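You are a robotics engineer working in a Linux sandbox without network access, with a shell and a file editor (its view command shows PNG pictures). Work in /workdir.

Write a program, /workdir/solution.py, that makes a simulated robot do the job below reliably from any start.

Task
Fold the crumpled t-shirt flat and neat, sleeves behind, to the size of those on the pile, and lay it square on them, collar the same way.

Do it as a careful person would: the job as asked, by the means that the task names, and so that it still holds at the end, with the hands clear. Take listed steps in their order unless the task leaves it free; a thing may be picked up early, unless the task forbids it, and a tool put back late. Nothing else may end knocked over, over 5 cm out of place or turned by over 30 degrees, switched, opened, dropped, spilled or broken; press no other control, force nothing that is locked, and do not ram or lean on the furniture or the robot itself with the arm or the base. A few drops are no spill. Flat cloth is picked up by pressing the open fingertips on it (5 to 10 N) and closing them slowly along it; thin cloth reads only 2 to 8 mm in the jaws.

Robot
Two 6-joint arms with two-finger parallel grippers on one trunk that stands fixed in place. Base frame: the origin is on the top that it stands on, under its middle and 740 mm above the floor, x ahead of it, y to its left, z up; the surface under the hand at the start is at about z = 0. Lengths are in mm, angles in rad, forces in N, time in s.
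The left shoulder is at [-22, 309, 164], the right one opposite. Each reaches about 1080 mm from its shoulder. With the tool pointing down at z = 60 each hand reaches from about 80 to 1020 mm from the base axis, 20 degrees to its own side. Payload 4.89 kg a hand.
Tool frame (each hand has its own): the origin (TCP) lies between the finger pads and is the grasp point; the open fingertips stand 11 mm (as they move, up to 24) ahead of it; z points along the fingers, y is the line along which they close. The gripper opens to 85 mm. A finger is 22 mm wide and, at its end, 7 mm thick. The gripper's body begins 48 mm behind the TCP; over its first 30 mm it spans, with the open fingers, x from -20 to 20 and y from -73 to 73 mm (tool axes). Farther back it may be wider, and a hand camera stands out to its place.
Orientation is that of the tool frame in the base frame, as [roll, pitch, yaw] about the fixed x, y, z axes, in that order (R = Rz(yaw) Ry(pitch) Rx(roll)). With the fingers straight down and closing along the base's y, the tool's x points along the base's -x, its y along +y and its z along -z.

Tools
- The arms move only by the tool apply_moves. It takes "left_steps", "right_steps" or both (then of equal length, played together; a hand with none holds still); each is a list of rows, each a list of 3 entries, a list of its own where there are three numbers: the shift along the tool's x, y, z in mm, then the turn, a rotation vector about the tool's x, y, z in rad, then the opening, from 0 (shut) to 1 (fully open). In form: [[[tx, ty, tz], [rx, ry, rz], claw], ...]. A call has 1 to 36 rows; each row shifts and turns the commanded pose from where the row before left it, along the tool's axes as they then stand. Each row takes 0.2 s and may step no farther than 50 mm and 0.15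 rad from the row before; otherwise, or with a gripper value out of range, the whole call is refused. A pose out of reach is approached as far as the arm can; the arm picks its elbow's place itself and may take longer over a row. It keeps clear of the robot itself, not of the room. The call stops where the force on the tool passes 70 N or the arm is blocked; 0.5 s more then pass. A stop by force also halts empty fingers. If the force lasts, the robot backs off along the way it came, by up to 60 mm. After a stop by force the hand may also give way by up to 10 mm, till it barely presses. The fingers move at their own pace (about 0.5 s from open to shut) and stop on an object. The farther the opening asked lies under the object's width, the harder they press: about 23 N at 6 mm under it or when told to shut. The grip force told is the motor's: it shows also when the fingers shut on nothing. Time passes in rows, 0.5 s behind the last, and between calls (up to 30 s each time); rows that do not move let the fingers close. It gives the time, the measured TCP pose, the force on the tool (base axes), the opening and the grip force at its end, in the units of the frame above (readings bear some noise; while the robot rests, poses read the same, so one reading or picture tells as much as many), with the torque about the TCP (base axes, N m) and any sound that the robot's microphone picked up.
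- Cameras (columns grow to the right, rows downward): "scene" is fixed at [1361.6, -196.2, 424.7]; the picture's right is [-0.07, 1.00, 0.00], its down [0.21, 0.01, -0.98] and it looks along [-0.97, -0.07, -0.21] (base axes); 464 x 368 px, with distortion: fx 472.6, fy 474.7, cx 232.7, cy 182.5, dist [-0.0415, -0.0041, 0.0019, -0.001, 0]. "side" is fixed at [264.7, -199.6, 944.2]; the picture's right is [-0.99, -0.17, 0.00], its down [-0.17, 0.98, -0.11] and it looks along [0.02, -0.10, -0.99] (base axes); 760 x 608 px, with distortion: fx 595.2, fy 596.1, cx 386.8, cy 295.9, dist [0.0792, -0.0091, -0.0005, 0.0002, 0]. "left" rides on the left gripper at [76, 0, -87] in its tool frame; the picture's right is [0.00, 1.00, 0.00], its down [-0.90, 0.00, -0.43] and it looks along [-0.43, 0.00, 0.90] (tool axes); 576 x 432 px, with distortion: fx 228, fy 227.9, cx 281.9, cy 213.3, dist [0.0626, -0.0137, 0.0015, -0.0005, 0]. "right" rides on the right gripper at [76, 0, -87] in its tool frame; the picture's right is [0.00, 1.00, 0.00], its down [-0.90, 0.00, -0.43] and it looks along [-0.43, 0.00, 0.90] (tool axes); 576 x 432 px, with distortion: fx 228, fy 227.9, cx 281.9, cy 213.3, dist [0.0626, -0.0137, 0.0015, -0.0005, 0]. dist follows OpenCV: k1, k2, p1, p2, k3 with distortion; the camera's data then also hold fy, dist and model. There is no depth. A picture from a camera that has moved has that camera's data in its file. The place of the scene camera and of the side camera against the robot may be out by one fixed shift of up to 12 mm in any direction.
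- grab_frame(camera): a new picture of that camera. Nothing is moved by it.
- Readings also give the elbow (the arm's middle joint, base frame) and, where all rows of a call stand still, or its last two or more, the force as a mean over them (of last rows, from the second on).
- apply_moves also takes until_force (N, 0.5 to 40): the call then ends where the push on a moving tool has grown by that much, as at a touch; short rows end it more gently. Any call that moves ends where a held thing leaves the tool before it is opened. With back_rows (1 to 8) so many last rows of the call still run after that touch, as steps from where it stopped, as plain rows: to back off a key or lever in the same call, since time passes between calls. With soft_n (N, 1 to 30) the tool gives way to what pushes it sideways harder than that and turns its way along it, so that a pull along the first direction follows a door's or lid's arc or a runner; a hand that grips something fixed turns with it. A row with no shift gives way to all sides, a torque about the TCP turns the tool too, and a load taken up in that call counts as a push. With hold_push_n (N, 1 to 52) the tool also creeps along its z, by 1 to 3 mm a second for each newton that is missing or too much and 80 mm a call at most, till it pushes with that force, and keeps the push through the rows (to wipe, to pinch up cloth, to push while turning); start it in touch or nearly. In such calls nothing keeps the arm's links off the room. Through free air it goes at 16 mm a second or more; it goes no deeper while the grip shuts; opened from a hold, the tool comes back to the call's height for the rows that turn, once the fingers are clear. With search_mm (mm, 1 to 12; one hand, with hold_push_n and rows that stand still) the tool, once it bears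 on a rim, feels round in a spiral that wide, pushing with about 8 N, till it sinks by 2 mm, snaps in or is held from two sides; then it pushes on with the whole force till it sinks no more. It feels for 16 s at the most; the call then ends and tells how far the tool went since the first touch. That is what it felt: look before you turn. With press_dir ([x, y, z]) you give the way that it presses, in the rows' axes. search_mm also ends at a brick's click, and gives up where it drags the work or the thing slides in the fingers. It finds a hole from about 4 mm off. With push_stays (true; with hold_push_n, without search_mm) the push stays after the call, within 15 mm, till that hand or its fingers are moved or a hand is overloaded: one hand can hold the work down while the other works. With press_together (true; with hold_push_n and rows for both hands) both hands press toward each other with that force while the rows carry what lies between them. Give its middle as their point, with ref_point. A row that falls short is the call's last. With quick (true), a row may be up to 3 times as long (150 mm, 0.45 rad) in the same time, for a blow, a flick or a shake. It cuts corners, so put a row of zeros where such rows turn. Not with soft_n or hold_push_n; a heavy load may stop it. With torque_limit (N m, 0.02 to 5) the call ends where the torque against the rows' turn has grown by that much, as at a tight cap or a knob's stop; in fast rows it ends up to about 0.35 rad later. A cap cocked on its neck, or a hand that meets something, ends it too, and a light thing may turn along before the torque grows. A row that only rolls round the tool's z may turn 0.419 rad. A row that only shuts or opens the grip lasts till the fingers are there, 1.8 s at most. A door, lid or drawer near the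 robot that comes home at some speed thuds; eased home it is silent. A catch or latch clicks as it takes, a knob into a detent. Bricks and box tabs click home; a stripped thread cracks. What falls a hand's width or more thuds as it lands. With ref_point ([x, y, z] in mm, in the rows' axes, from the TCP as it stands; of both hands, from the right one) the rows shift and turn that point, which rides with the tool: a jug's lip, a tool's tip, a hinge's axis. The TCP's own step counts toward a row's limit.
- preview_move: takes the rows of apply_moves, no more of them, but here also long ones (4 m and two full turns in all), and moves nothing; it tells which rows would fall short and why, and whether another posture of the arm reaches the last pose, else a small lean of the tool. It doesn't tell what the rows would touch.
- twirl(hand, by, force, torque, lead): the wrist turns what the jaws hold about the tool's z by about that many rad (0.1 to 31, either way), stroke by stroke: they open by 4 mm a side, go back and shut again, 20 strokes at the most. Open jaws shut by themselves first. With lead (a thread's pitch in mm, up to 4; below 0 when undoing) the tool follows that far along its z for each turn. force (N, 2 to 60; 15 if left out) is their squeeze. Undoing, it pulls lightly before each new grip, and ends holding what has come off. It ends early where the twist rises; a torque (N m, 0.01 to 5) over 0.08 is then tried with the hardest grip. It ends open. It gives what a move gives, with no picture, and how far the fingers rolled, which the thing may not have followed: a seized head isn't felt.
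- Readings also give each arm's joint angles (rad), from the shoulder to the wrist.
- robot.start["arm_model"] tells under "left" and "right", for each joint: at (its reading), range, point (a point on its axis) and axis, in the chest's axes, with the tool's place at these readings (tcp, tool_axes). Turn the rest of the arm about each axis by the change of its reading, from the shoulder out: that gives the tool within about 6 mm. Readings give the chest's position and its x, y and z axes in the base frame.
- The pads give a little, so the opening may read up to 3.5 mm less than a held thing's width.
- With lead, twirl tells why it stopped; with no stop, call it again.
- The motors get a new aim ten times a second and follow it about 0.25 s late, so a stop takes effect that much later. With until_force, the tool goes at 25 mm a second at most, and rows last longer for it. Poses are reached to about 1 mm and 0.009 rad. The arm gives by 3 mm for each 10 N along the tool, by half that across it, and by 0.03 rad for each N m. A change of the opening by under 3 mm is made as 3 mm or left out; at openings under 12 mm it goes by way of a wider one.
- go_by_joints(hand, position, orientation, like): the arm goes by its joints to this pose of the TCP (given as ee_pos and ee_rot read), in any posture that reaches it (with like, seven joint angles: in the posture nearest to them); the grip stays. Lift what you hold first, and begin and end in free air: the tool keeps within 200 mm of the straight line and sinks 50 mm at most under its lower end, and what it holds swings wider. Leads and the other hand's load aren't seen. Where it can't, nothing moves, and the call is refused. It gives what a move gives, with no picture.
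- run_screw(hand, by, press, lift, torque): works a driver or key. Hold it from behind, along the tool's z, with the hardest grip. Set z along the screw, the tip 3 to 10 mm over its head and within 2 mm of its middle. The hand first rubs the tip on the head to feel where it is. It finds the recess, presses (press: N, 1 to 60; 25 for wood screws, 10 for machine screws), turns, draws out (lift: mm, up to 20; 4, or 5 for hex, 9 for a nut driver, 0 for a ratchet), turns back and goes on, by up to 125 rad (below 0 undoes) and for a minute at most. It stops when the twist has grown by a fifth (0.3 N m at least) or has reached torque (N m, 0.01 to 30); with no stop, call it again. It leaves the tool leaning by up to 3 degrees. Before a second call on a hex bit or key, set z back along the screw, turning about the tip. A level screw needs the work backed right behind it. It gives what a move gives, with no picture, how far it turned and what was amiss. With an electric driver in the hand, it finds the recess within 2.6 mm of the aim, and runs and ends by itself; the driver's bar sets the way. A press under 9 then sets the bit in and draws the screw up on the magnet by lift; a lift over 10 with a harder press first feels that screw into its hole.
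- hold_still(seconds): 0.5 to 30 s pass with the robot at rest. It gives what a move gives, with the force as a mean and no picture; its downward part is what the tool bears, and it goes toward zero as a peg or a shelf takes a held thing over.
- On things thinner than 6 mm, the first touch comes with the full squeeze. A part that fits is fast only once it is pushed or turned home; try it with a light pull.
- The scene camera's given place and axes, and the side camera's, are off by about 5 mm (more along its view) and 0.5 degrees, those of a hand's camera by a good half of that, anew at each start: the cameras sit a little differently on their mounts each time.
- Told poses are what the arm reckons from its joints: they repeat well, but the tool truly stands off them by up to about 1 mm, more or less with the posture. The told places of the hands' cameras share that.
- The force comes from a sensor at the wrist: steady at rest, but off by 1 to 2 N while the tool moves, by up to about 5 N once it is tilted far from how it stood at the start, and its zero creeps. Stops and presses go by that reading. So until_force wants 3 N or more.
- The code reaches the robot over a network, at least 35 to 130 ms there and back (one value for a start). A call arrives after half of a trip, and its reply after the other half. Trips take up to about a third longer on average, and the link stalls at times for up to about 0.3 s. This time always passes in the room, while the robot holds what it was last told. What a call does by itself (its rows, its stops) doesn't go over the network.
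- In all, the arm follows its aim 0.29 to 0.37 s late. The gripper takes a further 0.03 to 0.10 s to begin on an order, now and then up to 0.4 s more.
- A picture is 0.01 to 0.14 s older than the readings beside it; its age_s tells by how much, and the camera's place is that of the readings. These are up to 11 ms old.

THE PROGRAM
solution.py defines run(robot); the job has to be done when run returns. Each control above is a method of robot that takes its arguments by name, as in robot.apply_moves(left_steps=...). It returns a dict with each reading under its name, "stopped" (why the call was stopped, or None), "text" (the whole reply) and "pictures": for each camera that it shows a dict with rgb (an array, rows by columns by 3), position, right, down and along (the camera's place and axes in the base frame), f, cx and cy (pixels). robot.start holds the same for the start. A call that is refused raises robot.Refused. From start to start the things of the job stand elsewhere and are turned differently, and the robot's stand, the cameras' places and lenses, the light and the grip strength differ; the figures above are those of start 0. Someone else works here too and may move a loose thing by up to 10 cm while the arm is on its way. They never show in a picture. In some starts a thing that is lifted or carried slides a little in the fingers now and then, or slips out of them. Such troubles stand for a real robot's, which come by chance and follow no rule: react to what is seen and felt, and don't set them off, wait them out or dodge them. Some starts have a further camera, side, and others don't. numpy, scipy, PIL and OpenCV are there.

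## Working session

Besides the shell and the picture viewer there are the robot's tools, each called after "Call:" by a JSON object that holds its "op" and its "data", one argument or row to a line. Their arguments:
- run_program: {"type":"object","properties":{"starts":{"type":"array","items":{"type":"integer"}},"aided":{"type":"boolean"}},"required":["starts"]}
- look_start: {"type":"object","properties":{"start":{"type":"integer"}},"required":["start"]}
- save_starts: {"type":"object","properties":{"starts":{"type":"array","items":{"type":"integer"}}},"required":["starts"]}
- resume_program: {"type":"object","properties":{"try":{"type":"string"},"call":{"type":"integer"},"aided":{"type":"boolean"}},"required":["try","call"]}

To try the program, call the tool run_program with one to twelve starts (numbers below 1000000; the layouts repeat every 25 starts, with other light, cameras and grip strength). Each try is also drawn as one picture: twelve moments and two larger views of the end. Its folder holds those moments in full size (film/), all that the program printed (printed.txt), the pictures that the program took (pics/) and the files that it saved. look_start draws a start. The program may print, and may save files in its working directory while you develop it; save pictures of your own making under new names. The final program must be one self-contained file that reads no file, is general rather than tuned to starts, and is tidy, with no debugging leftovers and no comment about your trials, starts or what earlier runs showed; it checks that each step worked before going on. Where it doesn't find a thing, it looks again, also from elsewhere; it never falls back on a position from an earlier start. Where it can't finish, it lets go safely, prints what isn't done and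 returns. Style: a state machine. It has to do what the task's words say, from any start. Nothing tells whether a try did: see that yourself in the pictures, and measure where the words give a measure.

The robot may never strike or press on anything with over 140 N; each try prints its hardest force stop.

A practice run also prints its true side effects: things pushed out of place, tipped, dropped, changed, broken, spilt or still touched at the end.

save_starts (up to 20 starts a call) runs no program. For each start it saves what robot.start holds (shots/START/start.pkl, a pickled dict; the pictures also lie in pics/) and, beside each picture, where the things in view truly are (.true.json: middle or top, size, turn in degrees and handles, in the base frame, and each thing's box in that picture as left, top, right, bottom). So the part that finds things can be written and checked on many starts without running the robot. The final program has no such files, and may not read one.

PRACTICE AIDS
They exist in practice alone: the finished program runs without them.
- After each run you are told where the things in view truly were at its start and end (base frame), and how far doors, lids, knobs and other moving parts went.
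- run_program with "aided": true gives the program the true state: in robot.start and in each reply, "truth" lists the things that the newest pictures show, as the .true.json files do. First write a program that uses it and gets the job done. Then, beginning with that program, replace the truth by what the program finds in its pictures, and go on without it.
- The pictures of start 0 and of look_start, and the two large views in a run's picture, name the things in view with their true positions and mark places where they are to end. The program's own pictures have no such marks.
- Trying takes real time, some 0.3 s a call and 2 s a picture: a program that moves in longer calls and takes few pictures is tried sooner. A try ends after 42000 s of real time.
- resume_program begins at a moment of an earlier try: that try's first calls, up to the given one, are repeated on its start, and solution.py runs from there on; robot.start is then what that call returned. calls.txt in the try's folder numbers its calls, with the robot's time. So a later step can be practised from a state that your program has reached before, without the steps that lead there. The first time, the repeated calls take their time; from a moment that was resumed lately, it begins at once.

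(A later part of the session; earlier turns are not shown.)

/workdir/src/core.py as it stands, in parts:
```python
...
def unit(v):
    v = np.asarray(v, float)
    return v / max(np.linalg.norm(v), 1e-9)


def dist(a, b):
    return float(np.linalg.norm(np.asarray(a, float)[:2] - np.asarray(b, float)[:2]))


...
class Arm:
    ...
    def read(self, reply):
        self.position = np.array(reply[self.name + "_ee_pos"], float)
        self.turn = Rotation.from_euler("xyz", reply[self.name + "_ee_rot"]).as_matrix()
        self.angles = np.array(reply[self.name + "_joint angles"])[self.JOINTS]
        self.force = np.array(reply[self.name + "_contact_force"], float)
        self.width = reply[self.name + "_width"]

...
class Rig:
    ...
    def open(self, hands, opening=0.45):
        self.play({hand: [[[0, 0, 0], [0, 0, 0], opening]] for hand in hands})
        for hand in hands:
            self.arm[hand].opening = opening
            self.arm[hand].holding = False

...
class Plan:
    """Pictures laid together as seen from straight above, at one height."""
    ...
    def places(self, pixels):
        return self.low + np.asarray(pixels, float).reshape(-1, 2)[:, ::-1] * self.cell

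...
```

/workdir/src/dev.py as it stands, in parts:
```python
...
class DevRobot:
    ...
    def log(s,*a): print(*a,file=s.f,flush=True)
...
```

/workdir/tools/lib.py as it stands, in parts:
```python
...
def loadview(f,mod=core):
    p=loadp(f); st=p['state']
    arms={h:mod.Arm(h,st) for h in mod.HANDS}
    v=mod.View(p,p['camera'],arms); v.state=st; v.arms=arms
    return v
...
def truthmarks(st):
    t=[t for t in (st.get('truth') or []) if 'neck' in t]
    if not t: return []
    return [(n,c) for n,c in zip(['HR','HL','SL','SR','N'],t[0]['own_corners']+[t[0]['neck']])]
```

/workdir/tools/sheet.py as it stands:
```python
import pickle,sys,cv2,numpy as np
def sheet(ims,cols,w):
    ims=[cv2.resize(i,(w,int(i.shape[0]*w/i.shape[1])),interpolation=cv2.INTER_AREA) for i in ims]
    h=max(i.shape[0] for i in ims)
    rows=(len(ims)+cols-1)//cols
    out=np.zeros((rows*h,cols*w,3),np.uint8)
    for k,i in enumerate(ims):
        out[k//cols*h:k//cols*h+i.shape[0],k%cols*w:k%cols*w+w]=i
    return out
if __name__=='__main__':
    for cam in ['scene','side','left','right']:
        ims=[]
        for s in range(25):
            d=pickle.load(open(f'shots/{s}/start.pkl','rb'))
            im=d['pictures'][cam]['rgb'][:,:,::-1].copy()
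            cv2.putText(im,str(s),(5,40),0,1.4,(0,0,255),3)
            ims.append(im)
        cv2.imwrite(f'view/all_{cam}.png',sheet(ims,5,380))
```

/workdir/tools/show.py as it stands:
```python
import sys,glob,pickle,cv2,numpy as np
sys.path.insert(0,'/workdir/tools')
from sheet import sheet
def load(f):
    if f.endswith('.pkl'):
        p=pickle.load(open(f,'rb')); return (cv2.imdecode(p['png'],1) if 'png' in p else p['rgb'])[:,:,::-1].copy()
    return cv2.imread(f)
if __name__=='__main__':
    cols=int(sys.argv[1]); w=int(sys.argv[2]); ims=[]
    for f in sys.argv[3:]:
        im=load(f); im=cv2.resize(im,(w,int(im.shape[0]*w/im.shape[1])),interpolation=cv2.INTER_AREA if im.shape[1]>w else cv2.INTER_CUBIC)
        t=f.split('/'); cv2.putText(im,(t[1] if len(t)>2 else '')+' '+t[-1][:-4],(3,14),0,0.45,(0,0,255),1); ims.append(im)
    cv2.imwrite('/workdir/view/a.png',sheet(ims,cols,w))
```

View /workdir/view/a.png

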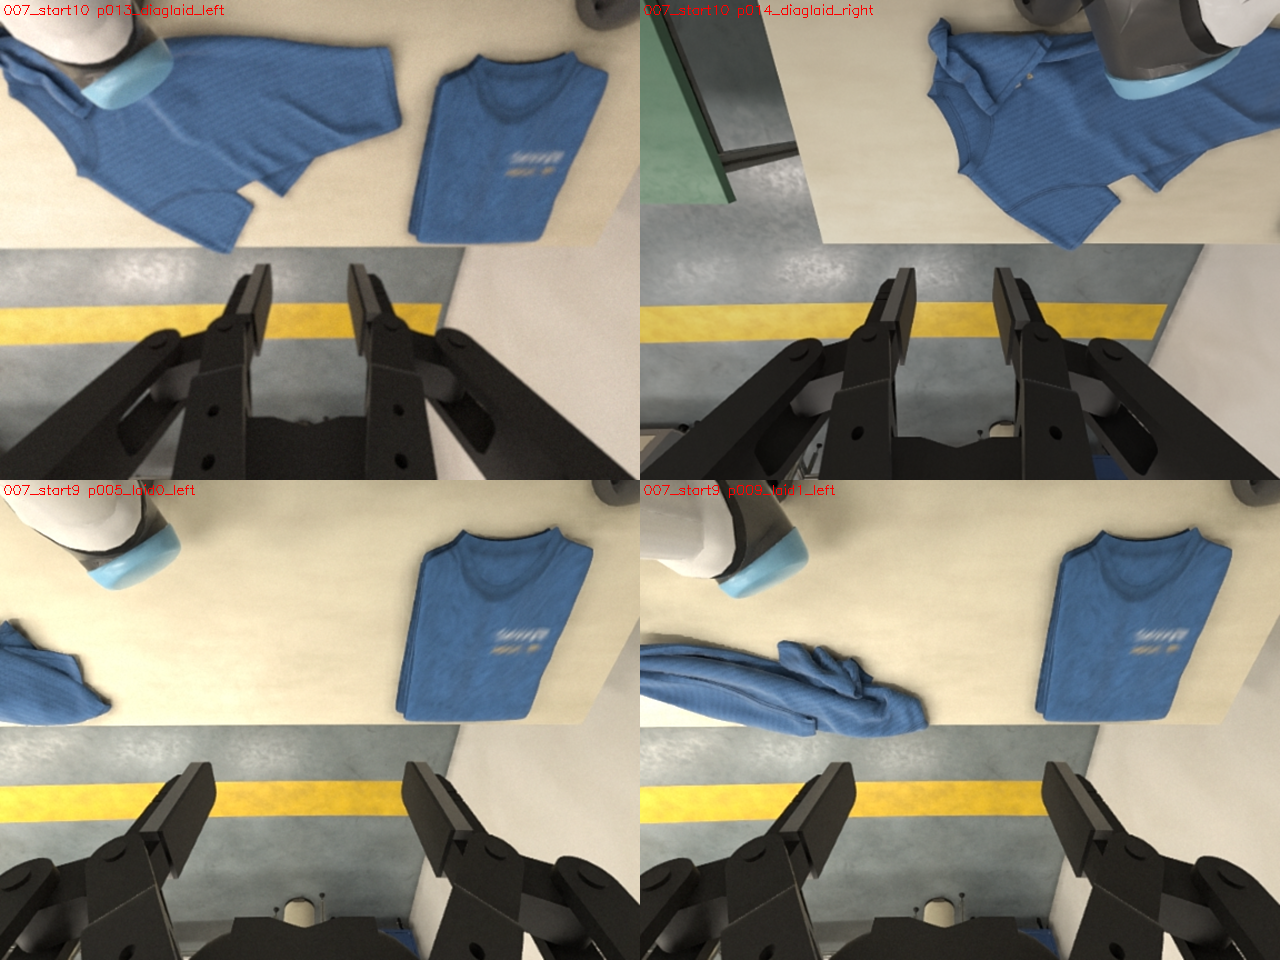

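```bash
cd /workdir; cat > src/see.py <<'E'


class Shirt:
    """The flat shirt's outline: u across from the middle, v down from the collar's tips."""
    LENGTH, HALF, TIP = 660.0, 236.0, 365.0
    SIDE = np.array([(0, 17), (45, 12), (78, 0), (93, 18), (206, 68), (TIP, 185), (277, 307), (HALF, 283), (HALF, LENGTH)])
    OUTLINE = np.r_[SIDE, SIDE[:0:-1] * [-1, 1]]
    CELL, LOW = 4.0, np.array([-1000.0, -700.0])

    def __init__(self):
        inside = np.zeros((500, 500), np.uint8)
        cv2.fillPoly(inside, [np.round((self.OUTLINE - self.LOW) / self.CELL * 16).astype(np.int32)], 1, shift=4)
        self.field = signed_distance(inside) * self.CELL + self.CELL / 2

    def outside(self, u, v):
        """How far places lie outside the outline; below zero within it."""
        column, row = ((np.atleast_2d(w) - low) / self.CELL for w, low in zip((u, v), self.LOW))
        return cv2.remap(self.field, column.astype(np.float32), row.astype(np.float32), cv2.INTER_LINEAR,
                         borderMode=cv2.BORDER_REPLICATE)

    def top(self, u):
        return np.interp(abs(u), self.SIDE[:6, 0], self.SIDE[:6, 1])


def signed_distance(inside):
    within, without = (cv2.distanceTransform(m.astype(np.uint8), cv2.DIST_L2, 5) for m in (inside > 0, inside == 0))
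    return np.where(inside > 0, 0.5 - within, without - 0.5).astype(np.float32)


def disc(radius):
    return cv2.getStructuringElement(cv2.MORPH_ELLIPSE, (2 * radius + 1, 2 * radius + 1))


def rim(mask):
    contours = cv2.findContours(mask.astype(np.uint8), cv2.RETR_EXTERNAL, cv2.CHAIN_APPROX_NONE)[0]
    return max(contours, key=len)[:, 0]


SHIRT = Shirt()


class Lay:
    """The outline fitted to a shirt that lies folded over once, along the line that it was held by."""

    def __init__(self, plan, cloth, bare, held):
        self.plan, self.cloth = plan, cloth
        border = rim(cloth)
        border = border[(cv2.dilate(1 - (cloth | bare), disc(3)) == 0)[border[:, 1], border[:, 0]]]
        border = plan.places(border)
        self.crease(border, held)
        sparse = np.zeros_like(cloth)
        sparse[::18, ::18] = 1
        gap = signed_distance(cloth) * plan.cell
        groups = [border[::max(1, len(border) // 130)], plan.xy[(sparse > 0) & (gap < -12)],
                  plan.xy[(sparse & bare > 0) & (gap > 12) & (gap < 170)]]
        groups = [g[self.local(g)[:, 1] > 18] for g in groups]
        self.kind = np.concatenate([np.full(len(g), k) for k, g in enumerate(groups)])
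        self.spots = self.local(np.concatenate(groups))
        self.held = self.local(held)[:, 0]
        nearest = np.min([np.hypot(self.spots[:, 0] - a, self.spots[:, 1]) for a in self.held], axis=0)
        self.weight = np.interp(nearest, [100, 220], [0.3, 1.0]) * np.array([1.0, 0.5, 0.5])[self.kind]
        self.weight = (self.weight / self.weight[self.kind == 0].sum()).astype(np.float32)
        self.search()

    def crease(self, border, held):
        self.origin, self.along = np.mean(held, axis=0), unit(np.subtract(held[0], held[1]))
        for band in (70, 25, 10):
            a, b = self.local(border).T
            on = (np.abs(a) < dist(*held) / 2 - 50) & (np.abs(b) < band)
            if on.sum() > 30:
                slope, offset = np.polyfit(a[on], b[on], 1)
                self.origin, self.along = self.world([0, offset])[0], unit(self.world([1, offset + slope])[0] - self.world([0, offset])[0])

    def local(self, places):
        return (np.reshape(places, (-1, 2)) - self.origin) @ np.array([self.along, self.along[::-1] * [1, -1]]).T

    def world(self, spots):
        return self.origin + np.reshape(spots, (-1, 2)) @ np.array([self.along, self.along[::-1] * [1, -1]])

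    @staticmethod
    def material(poses, a, b):
        """A pose is the shirt's turn against the crease and the (u, v) of the crease's middle."""
        turn, u, v = (poses[:, k, None].astype(np.float32) for k in range(3))
        a, b = np.asarray(a, np.float32), np.asarray(b, np.float32)
        return u + b * np.cos(turn) + a * np.sin(turn), v + b * np.sin(turn) - a * np.cos(turn)

    def misfits(self, poses, cap, step=1):
        (a, b), kind = self.spots[::step].T, self.kind[::step]
        out = np.minimum(SHIRT.outside(*self.material(poses, a, b)), SHIRT.outside(*self.material(poses, a, -b)))
        wrong = np.maximum(out * (kind != 2), -out * (kind != 1))
        loose = np.clip(SHIRT.outside(*self.material(poses, self.held, [0, 0])) - 30, 0, 100).sum(1)
        return np.minimum(wrong, cap) @ self.weight[::step] * step / cap + loose / 400

    def search(self):
        grid = np.stack(np.meshgrid(np.radians(np.arange(-180, 180, 6)), np.arange(0, 250, 25), np.arange(50, 660, 25)), -1)
        poses = grid.reshape(-1, 3)
        poses = poses[np.argsort(self.misfits(poses, 45, 2))[:150]]
        around = np.stack(np.meshgrid(*[[-1, 0, 1]] * 3), -1).reshape(-1, 3) * [1 / 280, 1, 1]
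        for step, cap, keep in ((12, 35, 150), (8, 30, 60), (6, 25, 30), (4, 25, 15), (3, 25, 8), (2, 25, 4), (1, 25, 2), (1, 25, 1)):
            tries = poses[:keep, None] + around * step
            costs = self.misfits(tries.reshape(-1, 3), cap).reshape(len(tries), -1)
            poses = tries[range(len(tries)), costs.argmin(1)][np.argsort(costs.min(1))]
        self.pose, self.misfit = poses[:1], float(costs.min())

    def spot(self, points):
        """Points of the shirt as (along, across) the crease, before the fold."""
        turn, u, v = self.pose[0]
        du, dv = (np.reshape(points, (-1, 2)) - [u, v]).T
        return np.c_[du * math.sin(turn) - dv * math.cos(turn), du * math.cos(turn) + dv * math.sin(turn)]

    def place(self, points):
        spots = self.spot(points)
        return self.world(np.c_[spots[:, 0], np.abs(spots[:, 1])])
E
cat > tools/t9.py <<'E'
from lib import *
import time,types
m=types.ModuleType('m'); exec(open('/workdir/src/core.py').read()+open('/workdir/src/see.py').read(),m.__dict__)
import re
ims=[]
for s in [5,8,9,10,11,12]:
    fs=sorted(glob.glob(f'/workdir/runs/007_start{s}/*laid_left.pkl')+glob.glob(f'/workdir/runs/007_start{s}/*laid_right.pkl'))
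    vs=[loadview(f,m) for f in fs]
    pl=m.Plan(vs,low=(0,-900),high=(650,250))
    L=[l for l in open(f'/workdir/runs/007_start{s}/log.txt') if ' diag n=1  ' in l][-1]
    held=[np.array(list(map(float,x.split()))[:2]) for x in re.findall(r'[LR]\[([^\]]*)\]',L)]
    t=np.percentile(pl.tint[pl.seen&(pl.xy[...,0]<540)&(pl.xy[...,0]>150)],20)
    on=pl.seen&(pl.xy[...,0]<545)
    c=cv2.morphologyEx(((pl.tint>t+0.5)&on&(pl.xy[...,1]<(97 if s==9 else 135))).astype('u1'),cv2.MORPH_OPEN,np.ones((3,3),'u1'))
    bare=(on&(pl.tint<=t+0.5)).astype('u1')
    t0=time.time(); lay=m.Lay(pl,c,bare,held); dt=time.time()-t0
    O=m.SHIRT.OUTLINE; O=np.concatenate([np.linspace(a,b,30) for a,b in zip(O,np.roll(O,-1,0))])
    print(s,held,lay.pose.round(2),round(lay.misfit,2),round(dt,2))
    ims.append(top(pl,marks=truthmarks(vs[0].state)+[(lay.place(O),(0,255,0))],scale=1.2,label=f'{s} {lay.misfit:.2f}'))
cv2.imwrite('/workdir/view/a.png',sheet(ims,2,ims[0].shape[1]))
E
cd tools; python3 t9.py
```

```text
5 [array([169.,  72.]), array([ 171., -690.])] [[ -2.6  14.  363. ]] 0.41 0.22
8 [array([169.,  70.]), array([ 170., -649.])] [[ -1.58   4.   201.  ]] 0.16 0.15
9 [array([169.,  71.]), array([ 170., -689.])] [[  0.7 -36.  387. ]] 0.39 0.13
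10 [array([169.,  71.]), array([ 170., -611.])] [[  2.76 -23.   365.  ]] 0.32 0.13
11 [array([170.,  69.]), array([ 171., -648.])] [[ -2.45 -22.   308.  ]] 0.36 0.15
12 [array([172.,  66.]), array([ 170., -606.])] [[  1.1  54.  281. ]] 0.6 0.13
```

View /workdir/view/a.png

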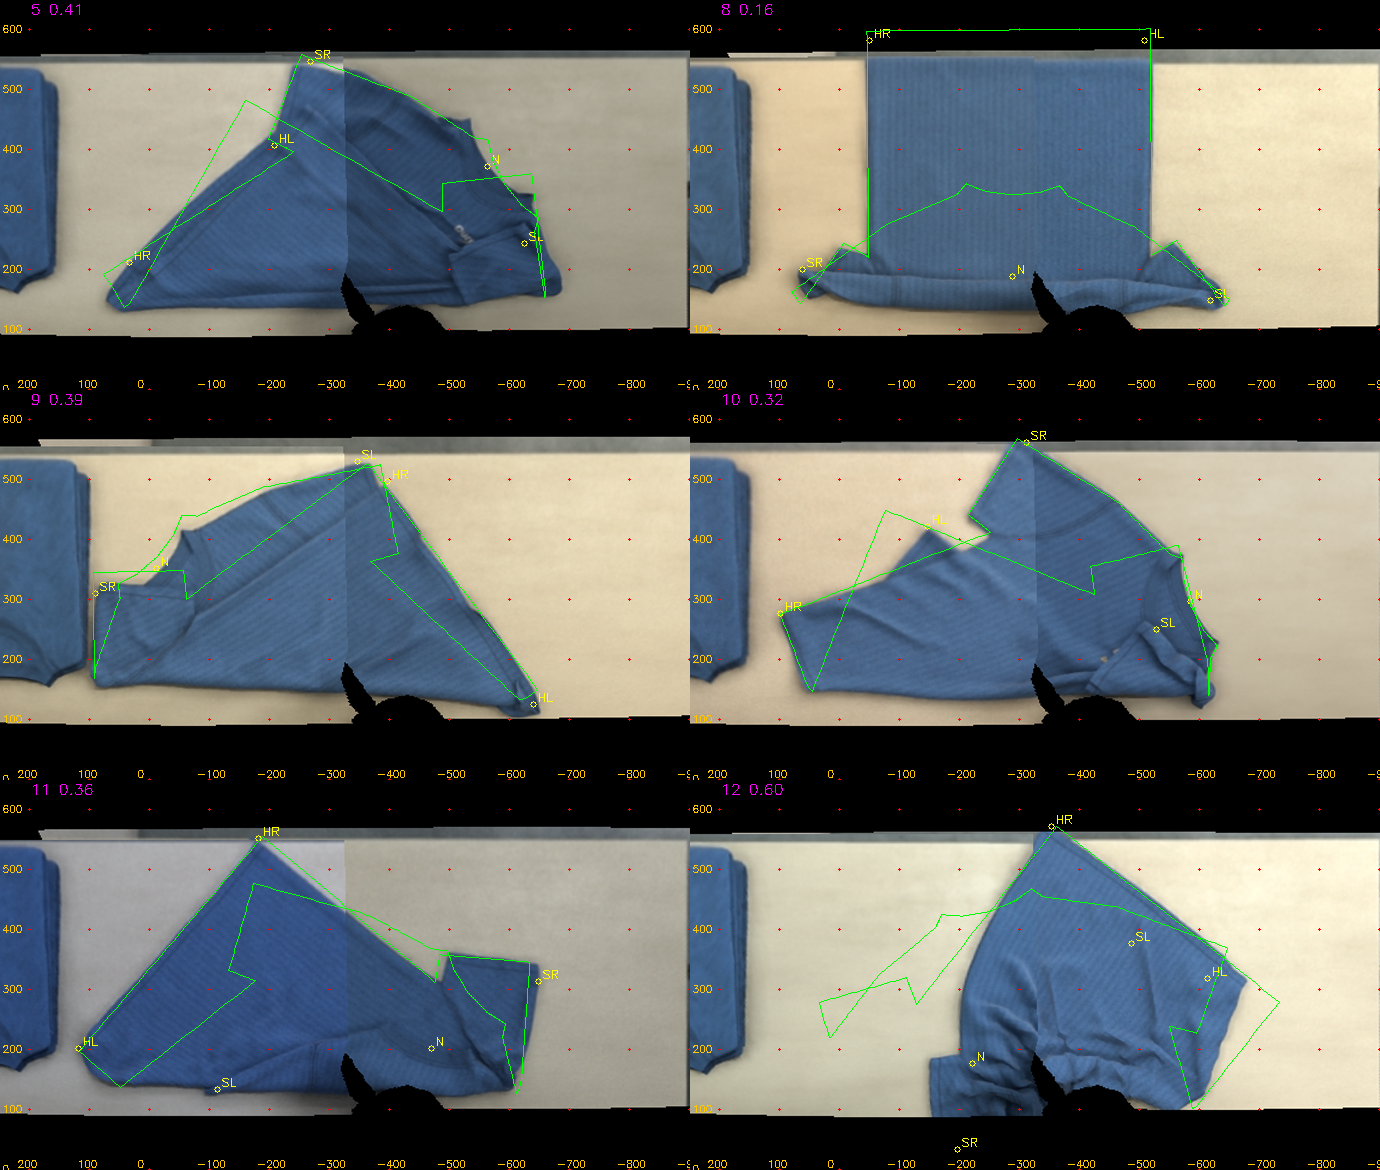

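```bash
cd /workdir; grep -E "pic" runs/007_start12/log.txt | head -8 | cut -c1-200; for s in 0 5 6 12; do echo == $s; cat runs/007_start$s/printed.txt | cut -c1-400| head -12; done; python3 tools/show.py 2 700 shots/0/pics/000_scene.png shots/6/pics/000_side.png shots/7/pics/000_scene.png shots/7/pics/000_side.png
```

```text
#2 pic 1 left heap ([[384, -154, 36], [284, -84, 38], [278, -179, 35], [417, -192, 43], [256, -280, 35]], 0.3)
#3 pic 2 right heap ([[384, -154, 36], [284, -84, 38], [278, -179, 35], [417, -192, 43], [256, -280, 35]], 0.3)
#4 pic 3 side heap ([[384, -154, 36], [284, -84, 38], [278, -179, 35], [417, -192, 43], [256, -280, 35]], 0.3)
#9 pic 4 scene rope0 ([[385, -154, 36], [284, -84, 38], [278, -180, 35], [416, -192, 43], [256, -282, 35]], 0.3)
#13 pic 5 left laid0 ([[385, -154, 36], [284, -84, 38], [278, -180, 35], [416, -192, 43], [256, -282, 35]], 0.3)
#14 pic 6 right laid0 ([[385, -154, 36], [284, -84, 38], [278, -180, 35], [416, -192, 43], [256, -282, 35]], 0.3)
#15 pic 7 side laid0 ([[385, -154, 36], [284, -84, 38], [278, -180, 35], [416, -192, 43], [256, -282, 35]], 0.3)
#20 pic 8 scene rope1 ([[587, -223, 358], [546, -181, 698], [526, -142, 542], [598, -215, 197], [521, -154, 376]], 0.08)
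== 0
== 5
== 6
== 12
```

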